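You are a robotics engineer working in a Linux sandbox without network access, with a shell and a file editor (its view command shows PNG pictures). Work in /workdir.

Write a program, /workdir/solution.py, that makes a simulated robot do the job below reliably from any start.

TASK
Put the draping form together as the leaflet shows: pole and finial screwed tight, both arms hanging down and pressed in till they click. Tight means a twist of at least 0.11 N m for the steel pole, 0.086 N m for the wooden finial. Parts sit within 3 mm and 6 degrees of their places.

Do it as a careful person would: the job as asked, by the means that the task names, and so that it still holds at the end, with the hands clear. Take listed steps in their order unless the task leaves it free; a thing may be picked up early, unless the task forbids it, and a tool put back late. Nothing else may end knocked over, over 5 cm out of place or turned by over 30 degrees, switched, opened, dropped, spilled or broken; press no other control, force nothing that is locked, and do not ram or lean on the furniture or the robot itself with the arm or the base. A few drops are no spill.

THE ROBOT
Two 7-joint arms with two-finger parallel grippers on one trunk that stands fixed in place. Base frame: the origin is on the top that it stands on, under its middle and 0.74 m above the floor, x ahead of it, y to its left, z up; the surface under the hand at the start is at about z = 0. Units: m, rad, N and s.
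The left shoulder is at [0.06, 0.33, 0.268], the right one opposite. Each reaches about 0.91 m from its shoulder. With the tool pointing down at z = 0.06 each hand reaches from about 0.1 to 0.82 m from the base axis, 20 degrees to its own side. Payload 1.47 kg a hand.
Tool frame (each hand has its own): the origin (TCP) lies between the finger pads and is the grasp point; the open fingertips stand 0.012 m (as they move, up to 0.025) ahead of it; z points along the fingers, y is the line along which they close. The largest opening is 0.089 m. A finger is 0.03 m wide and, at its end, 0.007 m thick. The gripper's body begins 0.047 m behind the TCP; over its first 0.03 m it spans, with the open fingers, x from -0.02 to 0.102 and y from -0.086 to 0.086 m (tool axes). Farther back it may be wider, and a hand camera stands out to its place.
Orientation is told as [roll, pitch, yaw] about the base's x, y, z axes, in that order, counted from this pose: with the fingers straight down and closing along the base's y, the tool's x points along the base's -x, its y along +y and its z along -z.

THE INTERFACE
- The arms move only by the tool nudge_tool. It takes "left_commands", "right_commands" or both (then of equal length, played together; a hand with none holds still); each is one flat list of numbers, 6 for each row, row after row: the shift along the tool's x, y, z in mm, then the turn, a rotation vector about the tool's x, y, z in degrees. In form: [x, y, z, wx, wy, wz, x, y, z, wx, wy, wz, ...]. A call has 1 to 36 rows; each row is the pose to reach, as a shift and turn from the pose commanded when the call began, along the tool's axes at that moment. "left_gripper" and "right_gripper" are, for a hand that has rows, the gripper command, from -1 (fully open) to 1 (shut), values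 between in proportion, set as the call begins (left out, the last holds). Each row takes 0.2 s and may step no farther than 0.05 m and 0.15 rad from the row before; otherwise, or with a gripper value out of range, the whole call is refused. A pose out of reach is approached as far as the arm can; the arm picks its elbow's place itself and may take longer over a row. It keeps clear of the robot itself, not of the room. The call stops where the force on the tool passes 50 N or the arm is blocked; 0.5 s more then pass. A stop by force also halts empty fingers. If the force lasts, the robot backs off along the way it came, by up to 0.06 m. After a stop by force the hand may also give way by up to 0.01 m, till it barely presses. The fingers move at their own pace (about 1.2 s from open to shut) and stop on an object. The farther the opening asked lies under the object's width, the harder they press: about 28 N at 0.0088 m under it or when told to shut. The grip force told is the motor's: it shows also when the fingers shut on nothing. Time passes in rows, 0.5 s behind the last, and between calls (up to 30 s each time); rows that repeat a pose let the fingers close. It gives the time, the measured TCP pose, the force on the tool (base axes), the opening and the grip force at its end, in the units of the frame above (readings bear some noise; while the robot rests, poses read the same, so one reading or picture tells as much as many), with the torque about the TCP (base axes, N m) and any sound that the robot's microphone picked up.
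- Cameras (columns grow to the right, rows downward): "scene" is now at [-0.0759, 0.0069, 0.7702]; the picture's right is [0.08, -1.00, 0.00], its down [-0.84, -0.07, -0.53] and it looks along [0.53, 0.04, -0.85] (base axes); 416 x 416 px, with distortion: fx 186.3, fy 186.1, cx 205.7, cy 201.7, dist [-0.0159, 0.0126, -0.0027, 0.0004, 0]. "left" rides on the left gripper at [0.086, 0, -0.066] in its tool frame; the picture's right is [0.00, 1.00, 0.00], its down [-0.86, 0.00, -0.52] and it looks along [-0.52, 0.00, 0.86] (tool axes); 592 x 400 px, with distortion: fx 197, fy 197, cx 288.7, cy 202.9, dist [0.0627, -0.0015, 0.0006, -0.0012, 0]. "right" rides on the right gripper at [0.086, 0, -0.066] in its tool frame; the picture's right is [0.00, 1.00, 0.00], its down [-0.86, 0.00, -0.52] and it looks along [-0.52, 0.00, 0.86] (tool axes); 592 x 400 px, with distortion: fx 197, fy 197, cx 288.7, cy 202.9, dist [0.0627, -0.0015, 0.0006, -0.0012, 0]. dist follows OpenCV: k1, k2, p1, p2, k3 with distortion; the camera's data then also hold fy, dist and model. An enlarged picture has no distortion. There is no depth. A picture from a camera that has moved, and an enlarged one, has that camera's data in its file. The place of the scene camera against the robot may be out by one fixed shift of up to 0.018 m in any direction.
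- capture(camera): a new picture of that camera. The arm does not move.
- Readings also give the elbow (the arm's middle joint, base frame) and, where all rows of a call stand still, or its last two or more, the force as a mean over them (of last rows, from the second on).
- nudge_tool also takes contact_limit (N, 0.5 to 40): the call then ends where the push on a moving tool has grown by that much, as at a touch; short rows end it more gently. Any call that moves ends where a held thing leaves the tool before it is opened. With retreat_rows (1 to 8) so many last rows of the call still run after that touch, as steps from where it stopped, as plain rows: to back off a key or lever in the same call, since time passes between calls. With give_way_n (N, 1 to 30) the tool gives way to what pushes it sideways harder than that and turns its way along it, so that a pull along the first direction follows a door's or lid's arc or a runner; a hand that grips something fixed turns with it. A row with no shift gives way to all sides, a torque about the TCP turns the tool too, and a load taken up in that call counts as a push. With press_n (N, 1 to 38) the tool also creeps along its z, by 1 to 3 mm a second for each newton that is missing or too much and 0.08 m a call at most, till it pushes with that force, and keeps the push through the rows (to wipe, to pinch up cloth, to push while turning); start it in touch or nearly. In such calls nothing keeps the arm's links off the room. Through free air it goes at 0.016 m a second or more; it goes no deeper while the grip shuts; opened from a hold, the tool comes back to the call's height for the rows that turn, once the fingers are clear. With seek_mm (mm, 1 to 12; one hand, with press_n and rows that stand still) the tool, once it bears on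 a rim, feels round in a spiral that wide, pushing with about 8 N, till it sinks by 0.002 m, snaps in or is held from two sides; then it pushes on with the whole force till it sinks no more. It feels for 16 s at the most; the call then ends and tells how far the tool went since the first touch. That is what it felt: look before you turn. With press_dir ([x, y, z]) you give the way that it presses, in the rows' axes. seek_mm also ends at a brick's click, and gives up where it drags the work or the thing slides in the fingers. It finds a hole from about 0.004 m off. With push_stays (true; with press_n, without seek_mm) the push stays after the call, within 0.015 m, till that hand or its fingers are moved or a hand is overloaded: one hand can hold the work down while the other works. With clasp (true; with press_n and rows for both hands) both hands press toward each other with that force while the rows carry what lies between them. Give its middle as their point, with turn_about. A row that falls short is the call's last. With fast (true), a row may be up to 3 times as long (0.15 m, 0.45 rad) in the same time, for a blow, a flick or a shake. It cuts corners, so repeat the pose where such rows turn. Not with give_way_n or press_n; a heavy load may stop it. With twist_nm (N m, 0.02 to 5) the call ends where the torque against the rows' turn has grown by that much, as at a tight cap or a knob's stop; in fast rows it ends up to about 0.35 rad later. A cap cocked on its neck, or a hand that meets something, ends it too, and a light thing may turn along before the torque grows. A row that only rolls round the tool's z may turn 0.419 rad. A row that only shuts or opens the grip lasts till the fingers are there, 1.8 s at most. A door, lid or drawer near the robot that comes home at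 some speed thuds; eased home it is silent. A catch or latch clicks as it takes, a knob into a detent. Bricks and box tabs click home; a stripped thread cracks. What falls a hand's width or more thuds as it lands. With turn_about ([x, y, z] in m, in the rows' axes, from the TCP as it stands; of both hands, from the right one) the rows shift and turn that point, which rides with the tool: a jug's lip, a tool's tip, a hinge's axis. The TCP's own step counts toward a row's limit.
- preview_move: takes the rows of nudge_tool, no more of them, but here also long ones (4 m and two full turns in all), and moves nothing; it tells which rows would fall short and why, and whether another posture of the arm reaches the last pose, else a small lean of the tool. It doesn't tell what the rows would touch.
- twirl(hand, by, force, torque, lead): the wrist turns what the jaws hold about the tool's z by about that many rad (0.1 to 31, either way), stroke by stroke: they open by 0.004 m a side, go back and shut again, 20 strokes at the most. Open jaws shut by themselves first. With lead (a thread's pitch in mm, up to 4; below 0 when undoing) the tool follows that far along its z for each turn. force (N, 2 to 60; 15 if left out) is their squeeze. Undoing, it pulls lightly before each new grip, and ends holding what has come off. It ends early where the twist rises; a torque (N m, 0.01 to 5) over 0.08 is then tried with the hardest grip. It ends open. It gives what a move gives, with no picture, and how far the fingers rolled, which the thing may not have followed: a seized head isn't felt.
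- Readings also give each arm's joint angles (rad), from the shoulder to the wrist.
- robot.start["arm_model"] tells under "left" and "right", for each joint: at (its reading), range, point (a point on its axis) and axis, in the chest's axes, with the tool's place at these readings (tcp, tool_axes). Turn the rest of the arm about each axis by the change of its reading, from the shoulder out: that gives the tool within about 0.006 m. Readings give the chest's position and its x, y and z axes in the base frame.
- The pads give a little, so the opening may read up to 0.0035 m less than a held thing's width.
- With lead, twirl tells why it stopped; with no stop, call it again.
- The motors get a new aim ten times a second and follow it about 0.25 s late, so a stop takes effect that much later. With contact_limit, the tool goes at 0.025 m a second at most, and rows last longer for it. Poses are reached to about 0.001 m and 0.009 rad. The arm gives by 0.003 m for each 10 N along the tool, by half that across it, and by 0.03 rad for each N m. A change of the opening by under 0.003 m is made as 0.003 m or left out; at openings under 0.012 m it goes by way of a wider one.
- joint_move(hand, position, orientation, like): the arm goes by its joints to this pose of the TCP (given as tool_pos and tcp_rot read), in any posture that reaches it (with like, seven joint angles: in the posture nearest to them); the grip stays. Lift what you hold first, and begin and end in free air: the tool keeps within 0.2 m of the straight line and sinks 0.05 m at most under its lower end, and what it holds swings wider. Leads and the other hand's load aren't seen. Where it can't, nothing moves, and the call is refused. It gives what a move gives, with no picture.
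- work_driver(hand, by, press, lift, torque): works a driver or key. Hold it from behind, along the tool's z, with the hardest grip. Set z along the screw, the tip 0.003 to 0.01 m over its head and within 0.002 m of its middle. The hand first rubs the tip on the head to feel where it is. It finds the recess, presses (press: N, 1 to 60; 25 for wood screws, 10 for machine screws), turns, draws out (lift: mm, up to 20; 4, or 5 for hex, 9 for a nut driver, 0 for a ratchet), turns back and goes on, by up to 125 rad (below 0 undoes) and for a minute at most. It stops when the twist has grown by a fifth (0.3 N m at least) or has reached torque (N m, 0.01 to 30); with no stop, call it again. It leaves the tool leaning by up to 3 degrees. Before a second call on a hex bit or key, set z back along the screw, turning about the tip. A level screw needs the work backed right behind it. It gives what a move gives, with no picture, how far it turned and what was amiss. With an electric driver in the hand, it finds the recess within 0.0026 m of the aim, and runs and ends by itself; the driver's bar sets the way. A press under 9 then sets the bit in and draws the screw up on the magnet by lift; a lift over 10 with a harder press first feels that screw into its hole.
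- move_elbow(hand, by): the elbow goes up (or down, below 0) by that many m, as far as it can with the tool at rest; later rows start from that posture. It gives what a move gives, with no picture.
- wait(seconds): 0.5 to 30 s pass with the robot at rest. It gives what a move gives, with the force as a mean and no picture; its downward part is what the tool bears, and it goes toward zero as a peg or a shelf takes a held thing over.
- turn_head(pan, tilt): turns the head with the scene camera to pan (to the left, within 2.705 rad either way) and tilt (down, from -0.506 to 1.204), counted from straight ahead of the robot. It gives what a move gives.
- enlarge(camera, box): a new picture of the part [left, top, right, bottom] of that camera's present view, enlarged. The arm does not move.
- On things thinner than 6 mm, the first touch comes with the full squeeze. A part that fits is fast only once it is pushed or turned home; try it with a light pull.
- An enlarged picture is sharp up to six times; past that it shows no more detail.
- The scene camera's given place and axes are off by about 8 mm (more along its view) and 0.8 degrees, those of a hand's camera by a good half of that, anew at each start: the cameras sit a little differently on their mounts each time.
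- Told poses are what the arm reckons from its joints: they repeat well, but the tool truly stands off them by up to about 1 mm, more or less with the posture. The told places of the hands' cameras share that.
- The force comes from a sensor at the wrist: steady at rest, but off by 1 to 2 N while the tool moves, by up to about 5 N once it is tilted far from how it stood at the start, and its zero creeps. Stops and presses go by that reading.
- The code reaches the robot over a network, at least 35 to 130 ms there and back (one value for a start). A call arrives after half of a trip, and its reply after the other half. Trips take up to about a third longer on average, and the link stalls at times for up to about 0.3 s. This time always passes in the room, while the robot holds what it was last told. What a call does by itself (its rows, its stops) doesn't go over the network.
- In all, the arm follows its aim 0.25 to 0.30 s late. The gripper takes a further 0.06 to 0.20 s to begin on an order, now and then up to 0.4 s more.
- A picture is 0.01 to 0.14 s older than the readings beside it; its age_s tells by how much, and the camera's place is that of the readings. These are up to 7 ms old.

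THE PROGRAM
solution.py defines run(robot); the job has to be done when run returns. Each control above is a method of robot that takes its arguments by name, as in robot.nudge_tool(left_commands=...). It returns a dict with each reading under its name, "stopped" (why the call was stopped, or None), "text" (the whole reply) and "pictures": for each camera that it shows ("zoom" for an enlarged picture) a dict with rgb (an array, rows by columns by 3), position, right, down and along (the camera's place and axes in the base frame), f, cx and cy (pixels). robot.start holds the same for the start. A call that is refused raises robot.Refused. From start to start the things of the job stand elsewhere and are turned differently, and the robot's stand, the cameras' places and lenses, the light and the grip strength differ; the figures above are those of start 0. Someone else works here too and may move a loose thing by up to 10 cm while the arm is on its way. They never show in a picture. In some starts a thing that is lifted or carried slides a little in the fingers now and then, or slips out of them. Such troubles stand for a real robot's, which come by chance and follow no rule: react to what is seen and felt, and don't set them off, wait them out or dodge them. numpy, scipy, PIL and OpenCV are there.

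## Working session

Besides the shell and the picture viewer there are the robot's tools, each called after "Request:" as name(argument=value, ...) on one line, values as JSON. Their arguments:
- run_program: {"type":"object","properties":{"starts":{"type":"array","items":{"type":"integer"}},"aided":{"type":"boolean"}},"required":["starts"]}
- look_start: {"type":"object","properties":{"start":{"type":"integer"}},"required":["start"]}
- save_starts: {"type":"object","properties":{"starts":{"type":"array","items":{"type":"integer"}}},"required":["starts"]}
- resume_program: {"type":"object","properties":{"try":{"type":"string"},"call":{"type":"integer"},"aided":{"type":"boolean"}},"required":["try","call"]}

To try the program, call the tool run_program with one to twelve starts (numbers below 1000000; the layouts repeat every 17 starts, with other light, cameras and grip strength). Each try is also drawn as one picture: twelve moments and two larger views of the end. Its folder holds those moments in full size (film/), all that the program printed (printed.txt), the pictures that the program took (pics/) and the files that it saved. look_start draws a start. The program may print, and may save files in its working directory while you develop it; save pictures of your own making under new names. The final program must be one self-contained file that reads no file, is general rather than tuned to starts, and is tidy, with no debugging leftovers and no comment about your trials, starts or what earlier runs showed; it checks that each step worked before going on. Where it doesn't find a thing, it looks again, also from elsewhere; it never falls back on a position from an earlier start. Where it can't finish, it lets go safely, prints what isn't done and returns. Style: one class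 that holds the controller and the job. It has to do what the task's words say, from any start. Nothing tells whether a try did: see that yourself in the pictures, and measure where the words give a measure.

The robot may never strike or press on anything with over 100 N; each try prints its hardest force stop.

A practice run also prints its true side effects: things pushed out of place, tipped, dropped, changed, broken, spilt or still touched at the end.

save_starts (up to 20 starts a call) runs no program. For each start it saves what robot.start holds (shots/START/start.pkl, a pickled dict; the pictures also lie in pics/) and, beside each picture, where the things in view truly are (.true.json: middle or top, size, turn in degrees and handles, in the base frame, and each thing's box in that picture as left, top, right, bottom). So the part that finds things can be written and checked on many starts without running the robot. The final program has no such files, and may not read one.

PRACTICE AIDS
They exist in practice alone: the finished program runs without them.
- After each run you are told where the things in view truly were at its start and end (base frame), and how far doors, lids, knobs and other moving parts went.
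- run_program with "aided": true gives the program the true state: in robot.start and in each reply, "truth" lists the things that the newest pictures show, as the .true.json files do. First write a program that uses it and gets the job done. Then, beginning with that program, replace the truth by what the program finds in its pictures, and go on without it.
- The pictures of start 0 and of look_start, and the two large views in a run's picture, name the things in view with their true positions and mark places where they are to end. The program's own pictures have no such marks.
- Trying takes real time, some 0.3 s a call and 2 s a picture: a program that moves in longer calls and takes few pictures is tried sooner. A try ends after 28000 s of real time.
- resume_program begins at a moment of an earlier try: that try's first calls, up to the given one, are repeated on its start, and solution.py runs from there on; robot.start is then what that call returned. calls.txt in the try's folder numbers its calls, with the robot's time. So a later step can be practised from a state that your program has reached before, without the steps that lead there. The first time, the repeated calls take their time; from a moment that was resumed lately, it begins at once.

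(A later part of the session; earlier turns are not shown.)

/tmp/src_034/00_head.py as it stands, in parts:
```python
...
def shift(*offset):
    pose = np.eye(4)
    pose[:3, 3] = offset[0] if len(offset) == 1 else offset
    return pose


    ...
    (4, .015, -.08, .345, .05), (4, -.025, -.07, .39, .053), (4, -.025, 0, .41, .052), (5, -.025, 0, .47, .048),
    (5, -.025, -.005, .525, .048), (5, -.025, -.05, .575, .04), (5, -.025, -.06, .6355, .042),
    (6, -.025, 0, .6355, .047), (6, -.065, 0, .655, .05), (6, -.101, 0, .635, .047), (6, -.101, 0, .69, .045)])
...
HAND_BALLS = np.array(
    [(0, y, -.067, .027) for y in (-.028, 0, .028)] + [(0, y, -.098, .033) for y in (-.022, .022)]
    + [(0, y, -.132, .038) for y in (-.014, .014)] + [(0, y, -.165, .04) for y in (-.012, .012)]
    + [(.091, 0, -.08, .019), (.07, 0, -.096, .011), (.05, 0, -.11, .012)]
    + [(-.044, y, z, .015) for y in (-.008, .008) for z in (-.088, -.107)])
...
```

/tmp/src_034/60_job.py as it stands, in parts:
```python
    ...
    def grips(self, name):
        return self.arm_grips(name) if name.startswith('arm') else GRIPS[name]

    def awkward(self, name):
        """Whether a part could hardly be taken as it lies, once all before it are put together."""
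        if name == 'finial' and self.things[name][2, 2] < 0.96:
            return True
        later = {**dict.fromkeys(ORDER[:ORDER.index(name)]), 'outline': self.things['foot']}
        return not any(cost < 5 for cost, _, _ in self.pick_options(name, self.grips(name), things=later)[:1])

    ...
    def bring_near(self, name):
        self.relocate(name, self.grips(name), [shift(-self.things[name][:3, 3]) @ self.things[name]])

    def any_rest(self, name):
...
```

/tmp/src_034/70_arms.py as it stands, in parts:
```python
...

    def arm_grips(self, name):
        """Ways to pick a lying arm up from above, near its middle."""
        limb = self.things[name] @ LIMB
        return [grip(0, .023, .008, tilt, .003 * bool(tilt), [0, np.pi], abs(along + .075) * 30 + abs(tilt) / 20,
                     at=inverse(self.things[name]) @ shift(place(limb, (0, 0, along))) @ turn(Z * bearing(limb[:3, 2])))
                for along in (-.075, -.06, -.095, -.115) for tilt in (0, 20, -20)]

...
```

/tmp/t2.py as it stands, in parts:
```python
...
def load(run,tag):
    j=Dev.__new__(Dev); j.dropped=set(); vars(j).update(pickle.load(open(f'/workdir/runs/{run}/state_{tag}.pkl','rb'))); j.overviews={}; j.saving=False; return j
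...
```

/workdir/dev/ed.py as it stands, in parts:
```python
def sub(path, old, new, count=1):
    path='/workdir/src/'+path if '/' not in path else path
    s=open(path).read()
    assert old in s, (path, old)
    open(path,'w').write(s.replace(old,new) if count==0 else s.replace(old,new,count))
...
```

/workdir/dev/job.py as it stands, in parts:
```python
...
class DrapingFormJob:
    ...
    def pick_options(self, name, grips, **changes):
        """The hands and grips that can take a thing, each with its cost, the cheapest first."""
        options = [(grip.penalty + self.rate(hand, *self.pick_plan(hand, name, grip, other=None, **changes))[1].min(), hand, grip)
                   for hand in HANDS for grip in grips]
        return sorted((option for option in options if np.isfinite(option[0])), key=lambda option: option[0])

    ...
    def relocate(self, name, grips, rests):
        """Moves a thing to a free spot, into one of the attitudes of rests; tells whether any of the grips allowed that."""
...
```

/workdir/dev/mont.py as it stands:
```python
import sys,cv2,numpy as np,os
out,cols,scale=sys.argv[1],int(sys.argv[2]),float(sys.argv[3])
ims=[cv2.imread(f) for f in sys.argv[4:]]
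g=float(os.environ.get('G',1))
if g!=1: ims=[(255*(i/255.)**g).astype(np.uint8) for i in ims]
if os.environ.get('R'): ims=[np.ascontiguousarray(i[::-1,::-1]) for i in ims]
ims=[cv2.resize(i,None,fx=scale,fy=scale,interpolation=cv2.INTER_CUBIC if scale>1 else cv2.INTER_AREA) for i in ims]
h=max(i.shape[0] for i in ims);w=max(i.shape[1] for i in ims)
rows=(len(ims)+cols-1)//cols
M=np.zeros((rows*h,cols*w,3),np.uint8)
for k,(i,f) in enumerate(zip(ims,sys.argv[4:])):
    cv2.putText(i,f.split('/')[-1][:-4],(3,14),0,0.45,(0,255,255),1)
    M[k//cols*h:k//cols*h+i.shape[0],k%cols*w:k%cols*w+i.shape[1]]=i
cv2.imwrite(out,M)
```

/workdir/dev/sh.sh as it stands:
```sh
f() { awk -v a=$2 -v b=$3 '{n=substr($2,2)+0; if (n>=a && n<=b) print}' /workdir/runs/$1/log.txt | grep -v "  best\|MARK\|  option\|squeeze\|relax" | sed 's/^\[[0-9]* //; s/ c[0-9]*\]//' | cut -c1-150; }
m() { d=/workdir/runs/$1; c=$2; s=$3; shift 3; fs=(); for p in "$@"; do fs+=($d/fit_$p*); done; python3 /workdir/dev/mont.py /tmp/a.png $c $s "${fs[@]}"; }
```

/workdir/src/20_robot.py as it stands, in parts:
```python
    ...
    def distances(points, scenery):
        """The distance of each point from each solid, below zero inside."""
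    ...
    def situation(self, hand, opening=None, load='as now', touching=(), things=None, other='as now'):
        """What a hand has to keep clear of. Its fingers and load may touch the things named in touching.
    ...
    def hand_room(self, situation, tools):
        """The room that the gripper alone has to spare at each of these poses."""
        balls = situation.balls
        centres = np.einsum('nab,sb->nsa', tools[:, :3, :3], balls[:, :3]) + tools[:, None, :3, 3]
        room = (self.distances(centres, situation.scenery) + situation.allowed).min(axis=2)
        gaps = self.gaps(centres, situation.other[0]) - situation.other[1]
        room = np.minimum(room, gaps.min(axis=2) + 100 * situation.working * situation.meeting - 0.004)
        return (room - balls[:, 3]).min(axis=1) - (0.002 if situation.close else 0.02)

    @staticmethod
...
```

```bash
cd /workdir; python3 - <<'E'
exec(open('/workdir/dev/ed.py').read())
sub('20_robot.py','''        balls = situation.balls
        centres = np.einsum('nab,sb->nsa', tools[:, :3, :3], balls[:, :3]) + tools[:, None, :3, 3]
        room = (self.distances(centres, situation.scenery) + situation.allowed).min(axis=2)
        gaps = self.gaps(centres, situation.other[0]) - situation.other[1]
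        room = np.minimum(room, gaps.min(axis=2) + 100 * situation.working * situation.meeting - 0.004)
        return (room - balls[:, 3]).min(axis=1) - (0.002 if situation.close else 0.02)
''','''        balls, (others, radii), margin = situation.balls, situation.other, 0.002 if situation.close else 0.02
        centres = np.einsum('nab,sb->nsa', tools[:, :3, :3], balls[:, :3]) + tools[:, None, :3, 3]
        room = (self.distances(centres, situation.scenery) + situation.allowed).min(axis=2) - margin
        gaps = self.gaps(centres, others) - radii - np.where(radii > HAND_BALLS[:, 3].max(), 0.029, margin + 0.004)
        room = np.minimum(room, gaps.min(axis=2) + 100 * situation.working * situation.meeting)
        return (room - balls[:, 3]).min(axis=1)
''')
sub('20_robot.py','"""The room that the gripper alone has to spare at each of these poses."""','"""The room that the gripper alone has to spare at each of these poses; the other arm\'s links get a wide berth."""')
sub('00_head.py','(5, -.025, -.05, .575, .04)','(5, -.025, -.05, .575, .041)')
sub('70_arms.py','''    def arm_grips(self, name):
        """Ways to pick a lying arm up from above, near its middle."""''','''    def arm_grips(self, name, places=(-.075, -.06, -.095, -.115)):
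        """Ways to pick a lying arm up from above, at these places along it."""''')
sub('70_arms.py','for along in (-.075, -.06, -.095, -.115) for tilt','for along in places for tilt')
sub('60_job.py','''        self.relocate(name, self.grips(name), [shift(-self.things[name][:3, 3]) @ self.things[name]])
''','''        grips = self.grips(name) + (self.arm_grips(name, (-.045, -.03, -.015, -.135)) if name.startswith('arm') else [])
        self.relocate(name, grips, [shift(-self.things[name][:3, 3]) @ self.things[name]])
''')
E
python3 dev/build.py dev/devbase.py dev/e8.py; cat > /tmp/t5.py <<'E'
exec(open('/tmp/t2.py').read().split("if __name__")[0])
for run in ('034_start91','029_start74'):
  for tag in ('step0','step10'):
    j=load(run,tag); n='arm 2'
    print(run,tag,j.awkward(n),[(round(c,1),h,round(g.penalty,1)) for c,h,g in j.pick_options(n,j.grips(n)+j.arm_grips(n,(-.045,-.03,-.015,-.135)))][:8])
E
python3 /tmp/t5.py; source dev/sh.sh; f 034_start91 665 1265 | grep -v "inspected\|refresh\|close look"
```

```text
034_start91 step0 True [(np.float64(3.8), 'left', 1.8), (np.float64(4.1), 'left', 2.3), (np.float64(4.3), 'left', 2.3), (np.float64(4.7), 'left', 1.9), (np.float64(4.8), 'left', 2.8), (np.float64(4.8), 'left', 1.9), (np.float64(4.9), 'left', 2.8), (np.float64(8.2), 'right', 2.3)]
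034_start91 step10 True [(np.float64(4.3), 'left', 1.8), (np.float64(4.5), 'left', 1.3), (np.float64(4.6), 'left', 1.9), (np.float64(8.5), 'right', 2.3), (np.float64(9.3), 'right', 2.3), (np.float64(9.9), 'right', 1.3), (np.float64(10.1), 'right', 1.9), (np.float64(10.4), 'right', 2.8)]
029_start74 step0 True [(np.float64(4.0), 'left', 1.8), (np.float64(4.2), 'left', 2.3), (np.float64(4.5), 'left', 2.3), (np.float64(4.7), 'left', 2.8), (np.float64(4.8), 'left', 1.9), (np.float64(4.9), 'left', 2.8), (np.float64(5.1), 'left', 1.9), (np.float64(9.4), 'right', 1.9)]
029_start74 step10 True [(np.float64(7.9), 'right', 2.3), (np.float64(8.8), 'right', 2.3), (np.float64(9.6), 'right', 2.8), (np.float64(9.7), 'right', 1.8)]
#684   spin right 2.64 1.309 0
#684   spin left 2.193 None None
#692 upper 0.7138 392 [-1.44 -1.06 0.06] [-0.3585 -0.0013 -0.219]
#697 spun 75 [0.6 -0.5 0.7] [-0.01 0.05 0.02]
#700 upper 0.7027 400 [0.4301 -0.5683 0.1012] [-0.6629 -0.6084 -0.244]
#716 closed arm 1 0.0232 27.3 [0.3 -0.5 0.4]
#718 load arm 1 0.8769 130 [0.1584 -0.9776 -0.1022] [-1.00 0.13 -0.31]
#719   hand over 52 [3.18 3.44 3.59 3.72]
#729 load arm 1 0.5961 114 [1.53 0.06 5.19] [-1.93 -0.92 -0.39]
#736 taker sees 0.6536 138 [-1.08 1.88 -2.81]
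#741 closed arm 1 0.0288 27.9 [0.80 0.80 -1.40]
#745 handed 0.7218 273 [0.81 1.15 -2.39] [-3.68 -0.46 0.02]
#753 load arm 1 0.8315 73 [-0.93 -1.24 -0.30] [0.8426 0.1786 -0.9377]
#761 upper 0.8445 200 [0.4644 -0.0781 0.0039] [-0.1238 -0.1908 -0.4469]
#766 line up 0.4763 98 0.7551 198 [0.7584 0.4511 -0.0042] [3.12 -1.02 -1.38]
#774 line up 0.4485 196 0.6602 378 [-0.2405 0.1592 -0.5875] [-0.89 -1.01 0.41]
#780 entered [0 0] [0.08 -0.35 -8.13] [0.7668 0.6315 0.3636] [0.80 -0.20 -1.40]
#784 entered [0.00 2.00] [-0.26 1.02 -8.23] [0.7327 0.5324 0.4018] [0.60 0.10 -1.60]
#788 entered [0.00 -2.00] [0.25 -2.57 -8.37] [0.7238 0.5679 0.3472] [0.70 0.20 -1.40]
#795 entered [2.00 0.00] [1.89 -0.18 -8.49] [0.7369 0.5434 0.3895] [0.70 0.00 -1.20]
#802 entered [-2.00 0.00] [-2.21 -0.03 -8.35] [0.7124 0.5002 0.3896] [0.70 0.00 -1.70]
#803 SETBACK the first arm the peg of arm 1 did not go into its socket
#823 load arm 1 0.7283 65 [-1.79 1.79 1.29] [-0.98 0.23 -1.86]
#830 upper 0.7601 288 [0.7082 0.4402 0.0049] [0.0532 -0.0915 -0.6664]
#833 line up 0.615 101 0.6171 266 [0.3266 -0.0857 0.1419] [-1.90 -0.23 2.04]
#841 line up 0.5587 217 0.6671 443 [-0.1815 -0.0519 -0.2803] [-0.6777 -0.1304 -0.0258]
#847 entered [0 0] [0.42 -1.33 -6.83] [0.7164 0.5913 0.3892] [0.30 -0.20 -1.20]
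#851 entered [0.00 2.00] [-0.22 1.88 -6.99] [0.742 0.4688 0.3253] [0.80 0.10 -1.50]
#858 entered [0.00 -2.00] [-0.80 -2.13 -6.63] [0.7268 0.5934 0.3286] [0.50 0.00 -1.50]
#863 upper 0.869 284 [0.4806 -0.1328 -0.2203] [0.031 -0.154 0.2171]
#869 holding 21 None 0.0363 [2.60 -1.90 0.50]
#888 pressed False 0.08357
#889 SETBACK the first arm arm 1 did not click
#900 load arm 1 0.5 36 [-0.68 0.2654 -0.4425] [-0.5884 0.1397 0.6702]
#901 set down arm 1 -1.239 [0 -0.1 -0.9] [-0.0179 0.0174 -0.9997]
#922   spin right 1.698 0 1
#922   spin left 2.223 1.571 1
#930 upper 0.695 413 [-0.1632 0.2078 -0.2471] [0.13 -0.05 -1.03]
#935 spun 90 [2.80 0.50 0.30] [0.21 -0.15 -0.02]
#938 upper 0.6913 411 [2.19 7.36 0.02] [0.89 0.01 -1.05]
#949 closed arm 1 0.0207 27.9 [0.30 -0.30 -1.20]
#953 load arm 1 0.5557 160 [-0.3734 0.6049 -0.6852] [-1.40 0.34 0.17]
#954   hand over 73 [2.09 2.43 2.51 2.58]
#958 load arm 1 0.6489 176 [1.37 -0.71 -4.29] [1.94 1.31 -0.16]
#961 taker sees 0.8104 85 [-1.59 0.00 -0.38]
#966 closed arm 1 0.0283 28 [2.50 0.70 2.20]
#970 handed 0.7698 320 [-0.74 -0.16 -1.55] [0.5572 -0.2173 -0.3342]
#975 load arm 1 0.6425 135 [3.87 0.24 0.01] [-0.3083 0.2368 0.2463]
#983 upper 0.7536 250 [0.7283 0.6797 0.0326] [0.3397 0.0643 -0.3816]
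#988 line up 0.6127 107 0.7287 240 [-0.1627 -0.2765 -0.3742] [2.38 -0.59 0.47]
#996 line up 0.5153 192 0.6896 431 [0.3852 -0.0398 -0.0949] [-0.4795 0.0305 -0.0003]
#1002 entered [0 0] [0.21 -1.21 -3.44] [0.6927 0.5861 0.3357] [0.90 0.70 1.00]
#1006 upper 0.8008 169 [0.4721 0.3702 -0.198] [0.0984 0.178 -0.9061]
#1009 holding 61 None 0.0384 [0 -0.1 0]
#1042 pressed False -7.683
#1043 SETBACK the first arm arm 1 did not click
#1059 load arm 1 0.7412 126 [4.53 -1.38 -0.62] [1.28 1.19 -0.48]
#1067 upper 0.6058 245 [-0.6513 -0.0858 0.0258] [0.37 -0.14 -7.01]
#1071 line up 0.4007 76 0.4027 257 [0.3859 -0.0195 0.8455] [-4.16 -0.09 -2.42]
#1079 line up 0.597 136 0.4437 434 [-1.45 0.06 0.85] [2.76 0.50 -1.02]
#1085 entered [0 0] [0.48 -0.28 -4.85] [0.6698 0.6425 0.1894] [1.30 0.90 1.40]
#1089 upper 0.7835 169 [-1.46 -1.66 -0.07] [-0.49 0.41 4.95]
#1092 holding 61 None 0.0384 [0.1 0.1 0.2]
#1124 pressed False -4.732
#1125 SETBACK the first arm arm 1 did not click
#1134 load arm 1 0.916 127 [-0.2231 0.3142 0.4338] [-0.52 -1.91 0.80]
#1135 set down arm 1 0.01538 [-0.1 -0.9 -0.8] [0.0376 -0.0462 -0.9982]
#1154   spin right 2.455 -1.571 0
#1154   spin left -1.357 None None
#1159 upper 0.7428 402 [-7.10 -3.85 -0.08] [-0.22 1.35 -1.60]
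#1162 spun -90 [-0.10 -1.40 0.10] [-0.09 0.02 0.01]
#1165 upper 0.7404 381 [-0.0655 0.9575 -0.0636] [0.2757 -0.6232 0.3263]
#1176 closed arm 1 0.0232 27.7 [0.4 -0.6 0.2]
#1178 load arm 1 0.8771 172 [-0.20 1.60 0.81] [0.4965 0.1722 -0.0389]
#1179   hand over 52 [2.71 2.77 3.00 3.06]
#1183 load arm 1 0.8185 176 [-0.79 -2.03 0.39] [1.44 -0.43 -0.27]
#1185 REFUSED False [-0.20 0.01 0.14 2.22 0.52 2.08 -1.53] [-0.71 0.90 0.64 2.15 1.16 2.11 -1.66]
#1187 REFUSED False [-0.31 0.18 0.02 2.44 1.10 1.77 -1.83] [-0.71 0.90 0.64 2.15 1.16 2.11 -1.66]
#1187 REFUSED True [-0.31 0.18 0.02 2.44 1.10 1.77 -1.83] [-0.71 0.90 0.64 2.15 1.16 2.11 -1.66]
#1190 STRAYED None [-0.55 0.61 0.39 2.27 1.14 1.98 -1.73] [-0.31 0.58 0.14 2.26 1.19 2.10 -1.77]
#1191 STRAYED None [-0.71 0.90 0.64 2.15 1.16 2.11 -1.66] [-0.31 0.77 0.22 2.13 1.29 2.40 -1.77]
#1194 taker sees 0.841 145 [1.49 -1.03 -0.88]
#1196 closed arm 1 0.0237 27.8 [-0.70 -0.50 -1.60]
#1200 handed 0.8432 224 [-1.07 -0.06 2.07] [-1.43 -0.27 -0.65]
#1205 load arm 1 0.8605 43 [1.48 0.16 1.01] [-0.5445 -0.115 0.3291]
#1213 upper 0.8114 218 [0.7165 -0.4401 0.1422] [-0.1373 -0.4811 -0.6786]
#1218 line up 0.7691 102 0.6047 202 [0.7748 0.7517 0.0884] [3.41 0.88 -0.90]
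#1226 line up 0.6717 209 0.719 360 [-0.0479 0.2486 -0.4969] [-2.80 -2.51 0.96]
#1232 entered [0 0] [0.27 -0.86 -3.01] [0.7971 0.4805 0.2579] [-0.50 0.20 -1.50]
#1238 upper 0.8526 253 [2.86 -0.38 -0.17] [-0.1862 -0.6491 -0.5275]
#1241 holding 51 None 0.0384 [0.3 0 0.2]
#1257 pressed True -0.287
#1262 upper 0.8638 274 [0.07 -0.2359 -0.1052] [0.8626 0.4169 0.0379]
#1263 hangs 0.9313 157 [0.21 1.11 -2.66] [0.04 -1.06 1.68]
```

```bash
cd /workdir; source dev/sh.sh; ls runs/034_start91 | grep "^fit_07[1-8]" | tr '\n' ' '; m 034_start91 4 0.6 0718 0729 0736 0745 0753 0766 0774 0780
```

```text
fit_0711_264_b.jpg fit_0713_265_b.jpg fit_0718_266_b.jpg fit_0727_267_b.jpg fit_0728_268_b.jpg fit_0729_269_0.jpg fit_0736_270_0.jpg fit_0745_271_0.jpg fit_0745_271_1.jpg fit_0753_272_b.jpg fit_0761_273_b.jpg fit_0766_274_b.jpg fit_0766_275_0.jpg fit_0774_276_b.jpg fit_0774_277_0.jpg fit_0774_277_1.jpg fit_0780_278_b.jpg fit_0784_279_b.jpg fit_0788_280_b.jpg 
```

View /tmp/a.png

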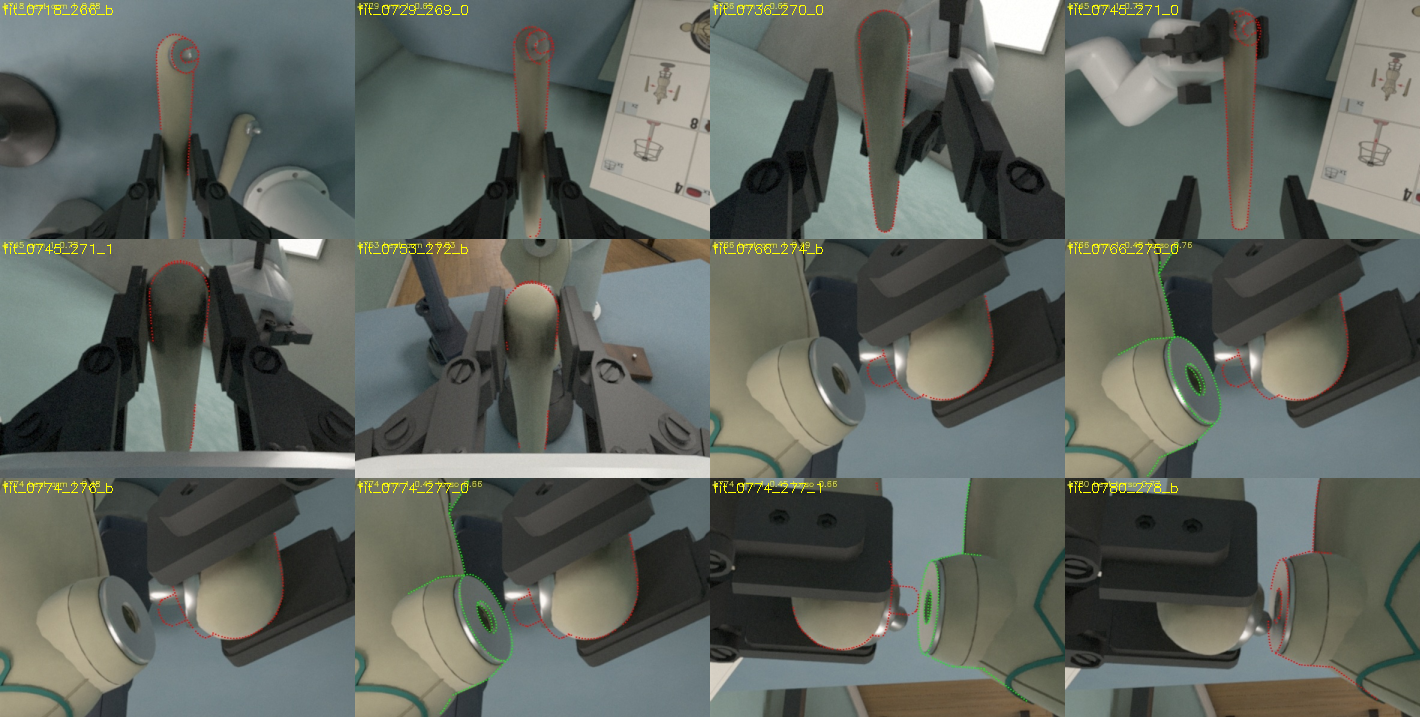

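```bash
cd /workdir; source dev/sh.sh; m 034_start91 3 1.0 0713 0718 0727 0728 0729 0745_271_0; sed -n 1,400p src/30_vision.py
```

```text
    # ---- Pictures ----

    def view_of(self, camera, picture):
        """A picture without distortion, with the camera's pose and the state of both hands."""
        fx, fy = picture['f'], picture.get('fy', picture['f'])
        lens = np.array([[fx, 0, picture['cx']], [0, fy, picture['cy']], [0, 0, 1]])
        rgb = np.asarray(picture['rgb'])
        if picture.get('dist') is not None:
            rgb = cv2.undistort(rgb, lens, np.array(picture['dist'], float))
        return SimpleNamespace(
            camera=camera, rgb=rgb, lens=lens, told=frame(picture['position'], picture['along'], picture['down']),
            tools={hand: self.tool(hand) for hand in HANDS}, openings={hand: self.opening(hand) for hand in HANDS},
            balls=self.robot_balls(camera))

    def robot_balls(self, camera):
        """Centres and radii of the balls round as much of the robot as can block this camera's view."""
        balls = [self.standing_balls(hand, balls=HAND_BALLS[:0 if hand == camera else None]) for hand in HANDS]
        balls.append((np.array([(0, 0, .04), (.03, 0, .09), (-.01, 0, .14)]), np.array([.058, .045, .04])))
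        return [np.concatenate(field) for field in zip(*balls)]

    def capture(self, camera):
        self.lenses[camera] = self.call('capture', camera=camera)['pictures'][camera]
        return self.view_of(camera, self.lenses[camera])

    def eye(self, view):
        return view.told @ self.mounts[view.camera]

    @staticmethod
    def pixels(lens, points):
        """Where points given in the camera's frame appear."""
        return (points @ lens.T)[..., :2] / np.maximum(points[..., 2:], 1e-4)

    def zoom(self, camera, points, margin=0.008):
        """An enlarged picture that holds these points."""
        start = self.lenses[camera]
        told = (frame(start['position'], start['along'], start['down']) if camera == 'scene'
                else self.tool(camera) @ HAND_CAMERA)
        seen = place(inverse(told @ self.mounts[camera]), np.reshape(points, (-1, 3)))
        spots = start['f'] * seen[:, :2] / np.maximum(seen[:, 2:], 0.01) + (start['cx'], start['cy'])
        size = np.array(np.shape(start['rgb'])[1::-1])
        span = np.ptp(spots, axis=0) + 2 * margin * start['f'] / max(seen[:, 2].mean(), 0.05)
        half = size * np.clip((span / size).max(), 1 / 6, 0.9) / 2
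        middle = np.clip((spots.min(axis=0) + spots.max(axis=0)) / 2, half, size - half)
        corners = np.rint(np.r_[middle - half, middle + half]).astype(int).tolist()
        return self.view_of(camera, self.call('enlarge', camera=camera, box=corners)['pictures']['zoom'])

    def panorama(self, camera, points, scale):
        """A picture that holds these points, enlarged by the scale and pieced together from as many tiles as that takes."""
        whole = self.capture(camera)
        size = np.array(whole.rgb.shape[1::-1])
        spots = self.pixels(whole.lens, place(inverse(self.eye(whole)), points))
        low, high = np.clip([spots.min(axis=0), spots.max(axis=0)], 0, size).astype(int)
        lens = np.diag([scale, scale, 1.0]) @ (whole.lens - np.outer((*low, 0), Z))
        canvas = tuple(((high - low) * scale).astype(int).tolist())
        rgb = cv2.warpPerspective(whole.rgb, lens @ inverse(whole.lens), canvas)
        tile = (size / scale).astype(int)
        counts = np.ceil((high - low) / (tile - 3)).astype(int)
        for left in np.linspace(low[0], high[0] - tile[0], counts[0]):
            for top in np.linspace(low[1], high[1] - tile[1], counts[1]):
                corner = np.clip((left, top), 0, size - tile).astype(int)
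                piece = self.view_of(camera, self.call(
                    'enlarge', camera=camera, box=np.r_[corner, corner + tile].tolist())['pictures']['zoom'])
                warp = lens @ whole.told[:3, :3].T @ piece.told[:3, :3] @ inverse(piece.lens)
                cv2.warpPerspective(piece.rgb, warp, canvas, rgb, borderMode=cv2.BORDER_TRANSPARENT)
        whole.rgb, whole.lens = rgb, lens
        return whole

    # ---- Fitting shapes to pictures ----

    @staticmethod
    def hidden(points, triangles, slack=0.8 * MM):
        """Which points, given in the camera's frame, lie behind one of the triangles."""
        first, second, third = triangles.transpose(1, 0, 2)
        sides = np.stack([np.cross(first, second), np.cross(second, third), np.cross(third, first)])
        volume = (sides[0] * third).sum(axis=1)
        sides, volume = sides[:, volume < -1e-14], volume[volume < -1e-14]
        ranges = np.linalg.norm(points, axis=1, keepdims=True)
        shares = (points / ranges) @ sides.transpose(0, 2, 1)
        return ((shares.max(axis=0) < 0) & (shares.sum(axis=0) * (ranges - slack) < volume)).any(axis=1)

    def behind_robot(self, view, points):
        """Which points, given in the camera's frame, lie behind the robot's arms."""
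        centres = place(inverse(self.eye(view)), view.balls[0])
        ranges = np.linalg.norm(points, axis=1, keepdims=True)
        along = (points / ranges) @ centres.T
        return (((centres ** 2).sum(axis=1) - along ** 2 < view.balls[1] ** 2) & (along > 0) & (along < ranges)).any(axis=1)

    def outline(self, view, skin, pose, screens=(), spacing=5):
        """Points along the visible edges of a skin whose pose is given in the camera's frame.

        Gives the edge and the share along it for each point, and the edge's normal in the picture."""
        edges = skin.edges
        sight = place(inverse(pose), np.zeros(3)) - edges[:, :2].mean(axis=1)
        facing = np.einsum('eka,ea->ek', edges[:, 2:], unit(sight))
        ends = place(pose, edges[:, :2])
        chosen = np.flatnonzero(((facing[:, 0] * facing[:, 1] < 0) | (skin.sharp & (facing.min(axis=1) > 0.12)))
                                & (ends[:, :, 2].min(axis=1) > 0.02))
        spots = self.pixels(view.lens, ends[chosen])
        lengths = np.minimum(np.linalg.norm(spots[:, 1] - spots[:, 0], axis=1), 2000)
        marks = np.arange(spacing / 2, lengths.sum(), spacing)
        index = np.searchsorted(np.cumsum(lengths), marks)
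        edge, share = chosen[index], 1 - (np.cumsum(lengths)[index] - marks) / lengths[index]
        normals = unit(spots[index, 1] - spots[index, 0])[:, ::-1] * (1, -1)
        points = ends[edge, 0] + share[:, None] * (ends[edge, 1] - ends[edge, 0])
        at = self.pixels(view.lens, points)
        keep = np.flatnonzero(((at > 4) & (at < np.array(view.rgb.shape[1::-1]) - 5)).all(axis=1))
        keep = keep[~self.hidden(points[keep], np.concatenate([place(pose, skin.triangles), *screens]))
                    & ~self.behind_robot(view, points[keep])]
        return edge[keep], share[keep], normals[keep]

    @staticmethod
    def slopes(view, blur):
        """The picture's colour gradients at one scale."""
        cache = view.__dict__.setdefault('slopes', {})
        if blur not in cache:
            smooth = cv2.GaussianBlur(np.sqrt(view.rgb.astype(np.float32)), (0, 0), blur)
            cache[blur] = [cv2.Sobel(smooth, cv2.CV_32F, 1 - axis, axis, scale=blur / 8) for axis in range(2)]
        return cache[blur]

    def contrast(self, view, spots, normals, blur):
        """How sharply the colour changes along the normals at these places (points by tries by 2)."""
        spots = spots.astype(np.float32)
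        across, down = (cv2.remap(slope, spots[..., 0], spots[..., 1], cv2.INTER_LINEAR) for slope in self.slopes(view, blur))
        return np.linalg.norm(across * normals[:, None, :1] + down * normals[:, None, 1:], axis=2)

    def find_edges(self, view, spots, normals, reach):
        """For each place, the way along its normal to the best edge within reach, and that edge's weight."""
        steps = np.arange(-reach - 1, reach + 1.1, 0.5)
        strength = self.contrast(view, spots[:, None] + steps[:, None] * normals[:, None], normals,
                                 1.0 if reach < 8 else 1.6)
        left, middle, right = strength[:, :-2], strength[:, 1:-1], strength[:, 2:]
        merit = np.sqrt(middle) * ((middle >= left) & (middle > right)) * np.exp(-(steps[1:-1] / reach) ** 2)
        pick = np.arange(len(spots)), merit.argmax(axis=1)
        offset = 0.25 * (right - left)[pick] / np.maximum((2 * middle - left - right)[pick], 1e-6)
        weight = np.clip((middle[pick] - 0.05) / 0.15, 0, 1) * (merit[pick] > 0)
        return steps[1:-1][pick[1]] + np.clip(offset, -0.25, 0.25), weight

    def screens(self, view, without=()):
        """Triangles, in the camera's frame, of both grippers and of all known things but those named."""
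        inward = inverse(self.eye(view))
        loads = {load[0]: view.tools[hand] @ load[1] for hand, load in self.held.items() if load}
        triangles = [place(inward @ pose, self.kind(name).skin.triangles)
                     for name, pose in {**self.things, **loads}.items() if pose is not None and name not in without]
        for hand in HANDS:
            half, tip = view.openings[hand] / 2 / MM, fingertip_reach(view.openings[hand]) / MM
            skins = [slab((-23, -52, -160), (23, 52, -46))] + [
                slab(low, high, turn(Z * angle)) for angle in (0, np.pi) for low, high in (
                    ((-16.5, half - 1, tip - 45), (16.5, half + 8.5, tip + 1.2)),
                    ((-16.5, half, tip - 45), (16.5, half + 16, tip - 8)),
                    ((-15, half * 0.4, -60), (15, half + 30, tip - 40)))]
            triangles.append(place(inward @ view.tools[hand], joined(*skins).triangles))
        return triangles

    def guess(self, name, pose, spread, hand=None, pivot=None):
        """A thing to be fitted. Its pose is in the base frame, or in the tool frame of the hand that holds it.

        The spread tells how far it may be off: along the pivot's axes in mm, and about them in degrees."""
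        kind = self.kind(name)
        return SimpleNamespace(names=[name], skin=kind.skin, pose=pose, hand=hand, score=0.0, worst=0.0, count=0,
                               credit=1.0, spread=np.array(spread) * np.repeat((MM, DEG), 3),
                               pivot=shift(place(pose, kind.middle)) if pivot is None else pivot)

    def joint_guess(self, things, spread):
        """Several things, given with their poses, to be fitted as one; the guess has the pose of the first."""
        name, pose = next(iter(things.items()))
        guess = self.guess(name, pose, spread)
        guess.names = list(things)
        guess.skin = joined(*[moved(self.kind(name).skin, inverse(pose) @ things[name]) for name in things])
        return guess

    def fit(self, views, guesses, reaches=(14, 8, 4, 2.5), camera=None):
        """Moves the guesses, and the named camera on its mount, until their outlines lie on the pictures' edges.

        Each guess gets its new pose and, as its score, the share of its outline that has an edge under it;
        worst is that share in the picture that agrees least."""
        spread = np.concatenate([guess.spread for guess in guesses]
                                + [np.repeat((5 * MM, 0.6 * DEG), 3) * (camera is not None)])
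        free = np.flatnonzero(spread > 0)
        state = np.zeros(len(free))
        screens = [self.screens(view, [name for guess in guesses for name in guess.names]) for view in views]

        def unpack(state):
            full = np.zeros(len(spread))
            full[free] = state * spread[free]
            moves = [shift(move[:3]) @ turn(move[3:]) for move in full.reshape(-1, 6)]
            poses = [guess.pivot @ move @ inverse(guess.pivot) @ guess.pose for guess, move in zip(guesses, moves)]
            inward = [inverse(self.eye(view) @ moves[-1] if view.camera == camera else self.eye(view)) for view in views]
            return poses, moves[-1], [[eye @ (view.tools[guess.hand] @ pose if guess.hand else pose)
                                       for guess, pose in zip(guesses, poses)] for view, eye in zip(views, inward)]

        def misses(state):
            seen = unpack(state)[2]
            return np.concatenate([(self.pixels(views[v].lens, place(seen[v][g], points)) * normals).sum(axis=1) - goal
                                   for v, g, points, normals, goal in marks])

        for reach in reaches:
            marks, weights = [], []
            for v, (view, poses) in enumerate(zip(views, unpack(state)[2])):
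                bodies = [place(pose, guess.skin.triangles) for guess, pose in zip(guesses, poses)]
                for g, guess in enumerate(guesses):
                    edge, share, normals = self.outline(view, guess.skin, poses[g], bodies[:g] + bodies[g + 1:] + screens[v])
                    if len(edge):
                        ends = guess.skin.edges[edge]
                        points = ends[:, 0] + share[:, None] * (ends[:, 1] - ends[:, 0])
                        spots = self.pixels(view.lens, place(poses[g], points))
                        offset, weight = self.find_edges(view, spots, normals, reach)
                        marks.append((v, g, points, normals, (spots * normals).sum(axis=1) + offset))
                        weights.append(weight)
            if not marks:
                return
            weights = np.concatenate(weights)
            for _ in range(4):
                miss = misses(state)
                jacobian = np.array([misses(state + 1e-3 * step) - miss for step in np.eye(len(free))]).T / 1e-3
                trust = 0.2 * weights / (1 + (miss / (0.3 * reach)) ** 2) ** 2
                state -= np.linalg.solve(jacobian.T @ (trust[:, None] * jacobian) + np.eye(len(free)),
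                                         jacobian.T @ (trust * miss) + state)
        hits = np.split(weights * (np.abs(misses(state)) < 1.5), np.cumsum([len(mark[2]) for mark in marks])[:-1])
        poses, mount, _ = unpack(state)
        for g, guess in enumerate(guesses):
            own = [part for part, mark in zip(hits, marks) if mark[1] == g]
            guess.pose, guess.count = poses[g], sum(map(len, own))
            guess.score = sum(map(np.sum, own)) / max(guess.count, 1)
            guess.worst = min([part.mean() for part in own if len(part) > 20], default=guess.score)
        if camera is not None:
            self.mounts[camera] = self.mounts[camera] @ mount

    def best_fit(self, views, guesses, reaches=(20, 14, 8, 4, 2.5)):
        """Fits rival guesses one by one and gives the one that the most edges speak for."""
        for guess in guesses:
            self.fit(views, [guess], reaches)
        return max(guesses, key=lambda guess: guess.credit * guess.count * (guess.score - 0.35))

    def polish(self, views, guess):
        """Fits a guess closely. An arm looks much the same on whichever side it lies, and the torso from the back
        much as from the front, so all of these are tried."""
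        turns = [(turn(Z * angle), 1) for angle in (0, np.pi)[:1 + (guess.names[0] == 'torso')]]
        if guess.names[0].startswith('arm'):
            roll = bearing((guess.pose @ LIMB)[2, :2] * (-1, 1))
            turns = [(LIMB @ turn(Z * (side * DEG - roll)) @ inverse(LIMB), 1 if abs(side) < 90 else 0.87)
                     for side in (-90, -40, -25, 25, 40, 90)]
        rivals = [SimpleNamespace(**{**vars(guess), 'pose': guess.pose @ change, 'credit': credit}) for change, credit in turns]
        return self.best_fit(views, rivals, (30, 20, 14, 8, 4, 2.5))

    # ---- Looking ----

    @staticmethod
    def lookouts(target, distances, elevations, azimuths, rolls=(0, np.pi)):
        """Tool poses from which the hand's camera faces the target."""
        poses = []
        for distance in distances:
            for elevation in elevations:
                for azimuth in azimuths:
                    along = heading(azimuth) * np.cos(elevation) - Z * np.sin(elevation)
                    camera = frame(target - distance * along, along, heading(azimuth) * np.sin(elevation) + Z * np.cos(elevation))
                    poses += [camera @ turn(Z * roll) @ inverse(HAND_CAMERA) for roll in rolls]
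        return np.array(poses)

    def obstruction(self, hand, tools, target, radius, ignoring=()):
        """For each tool pose, how much stands between the hand's camera and a ball round the target."""
        eyes = (tools @ HAND_CAMERA)[:, :3, 3]
        shares = np.linspace(0.05, 0.97, 20)
        points = eyes[:, None] + shares[:, None] * (target - eyes)[:, None]
        scenery = self.scenery()
        clear = self.distances(points, scenery)[:, :, ~np.isin(scenery.names, ('table', 'unseen', *ignoring))].min(axis=2)
        balls = self.hand_balls(self.opening(OTHER[hand]))[0]
        centres, radii, _ = self.arm_balls(OTHER[hand], self.joints(OTHER[hand])[None], balls)
        clear = np.minimum(clear, (self.gaps(points, centres[0]) - radii).min(axis=2))
        return np.where(clear.min(axis=1) > 0, np.maximum(1 - clear / (radius * shares), 0).sum(axis=1), np.inf)

    def move_camera(self, hand, target, radius, lookouts, ignoring, penalties=0):
        """Takes the hand's camera to the best of the lookouts; tells whether any was within reach."""
        penalties = penalties + 8 * self.obstruction(hand, lookouts, target, min(radius / 2, 0.03), ignoring)
        lookouts, penalties = lookouts[np.isfinite(penalties)], penalties[np.isfinite(penalties)]
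        if not len(lookouts) or self.go_to_best(hand, lookouts[:, None], [self.situation(hand)], penalties) is None:
            return False
        self.rest(hand)
        return True

    def look_at(self, hand, target, radius, *choices):
        """The hand's picture of a target from the best of some lookouts, or None."""
        return self.zoom(hand, target, radius) if self.move_camera(hand, target, radius, *choices) else None

    def look_from_near(self, target, size, margin, ignoring, across=None, elevations=(45, 60, 75)):
        """A free hand's picture of a target, or None; with across, from about a quarter turn round from that view."""
        lookouts = self.lookouts(target, (size + 0.17, size + 0.25, size + 0.36), np.array(elevations) * DEG, AROUND)
        eyes = lookouts @ HAND_CAMERA
        penalties = 8 * np.linalg.norm(eyes[:, :3, 3] - target, axis=1)
        if across is not None:
            penalties += 8 * (eyes[:, :3, 2] @ across.told[:3, 2]) ** 2
        for hand in sorted(HANDS, key=lambda hand: np.linalg.norm(self.arms[hand].points[0] - target)):
            if self.held[hand] is None:
                self.park(OTHER[hand])
                view = self.look_at(hand, target, size + margin, lookouts, ignoring, penalties)
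                if view is not None:
                    return view
        return None

    def calibrate(self, hand):
        """Finds how the hand's camera really sits on its mount, from pictures of the foot all round."""
        self.park(OTHER[hand])
        target, views = place(self.things['foot'], (0, 0, .02)), []
        for distance, elevation, azimuth in ((.24, 65, 0), (.24, 65, 90), (.24, 65, 180), (.24, 65, 270),
                                             (.19, 30, 300), (.19, 30, 60), (.15, 50, 180)):
            lookouts = self.lookouts(target, [distance], [elevation * DEG, (elevation + 12) * DEG],
                                     (azimuth + np.arange(-40, 41, 10)) * DEG, rolls=[0])
            views.append(self.look_at(hand, target, .08, lookouts, ['foot']))
        views = [view for view in views if view is not None]
        self.mounts[hand] = np.eye(4)
        foot = self.guess('foot', self.things['foot'], (8, 8, .2, 0, 0, 0))
        self.fit(views, [foot], (40, 30, 20, 14, 8, 4, 2.5), camera=hand)
        self.note('calibrated', hand, len(views), foot.score, foot.pose[:3, 3], self.mounts[hand][:3, 3] / MM, rotation_vector(self.mounts[hand]) / DEG)
        if foot.score < 0.6 or len(views) < 3:
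            self.mounts[hand] = np.eye(4)
            raise Setback(f'the {hand} camera could not be checked against the foot')
        self.things['foot'] = foot.pose
```

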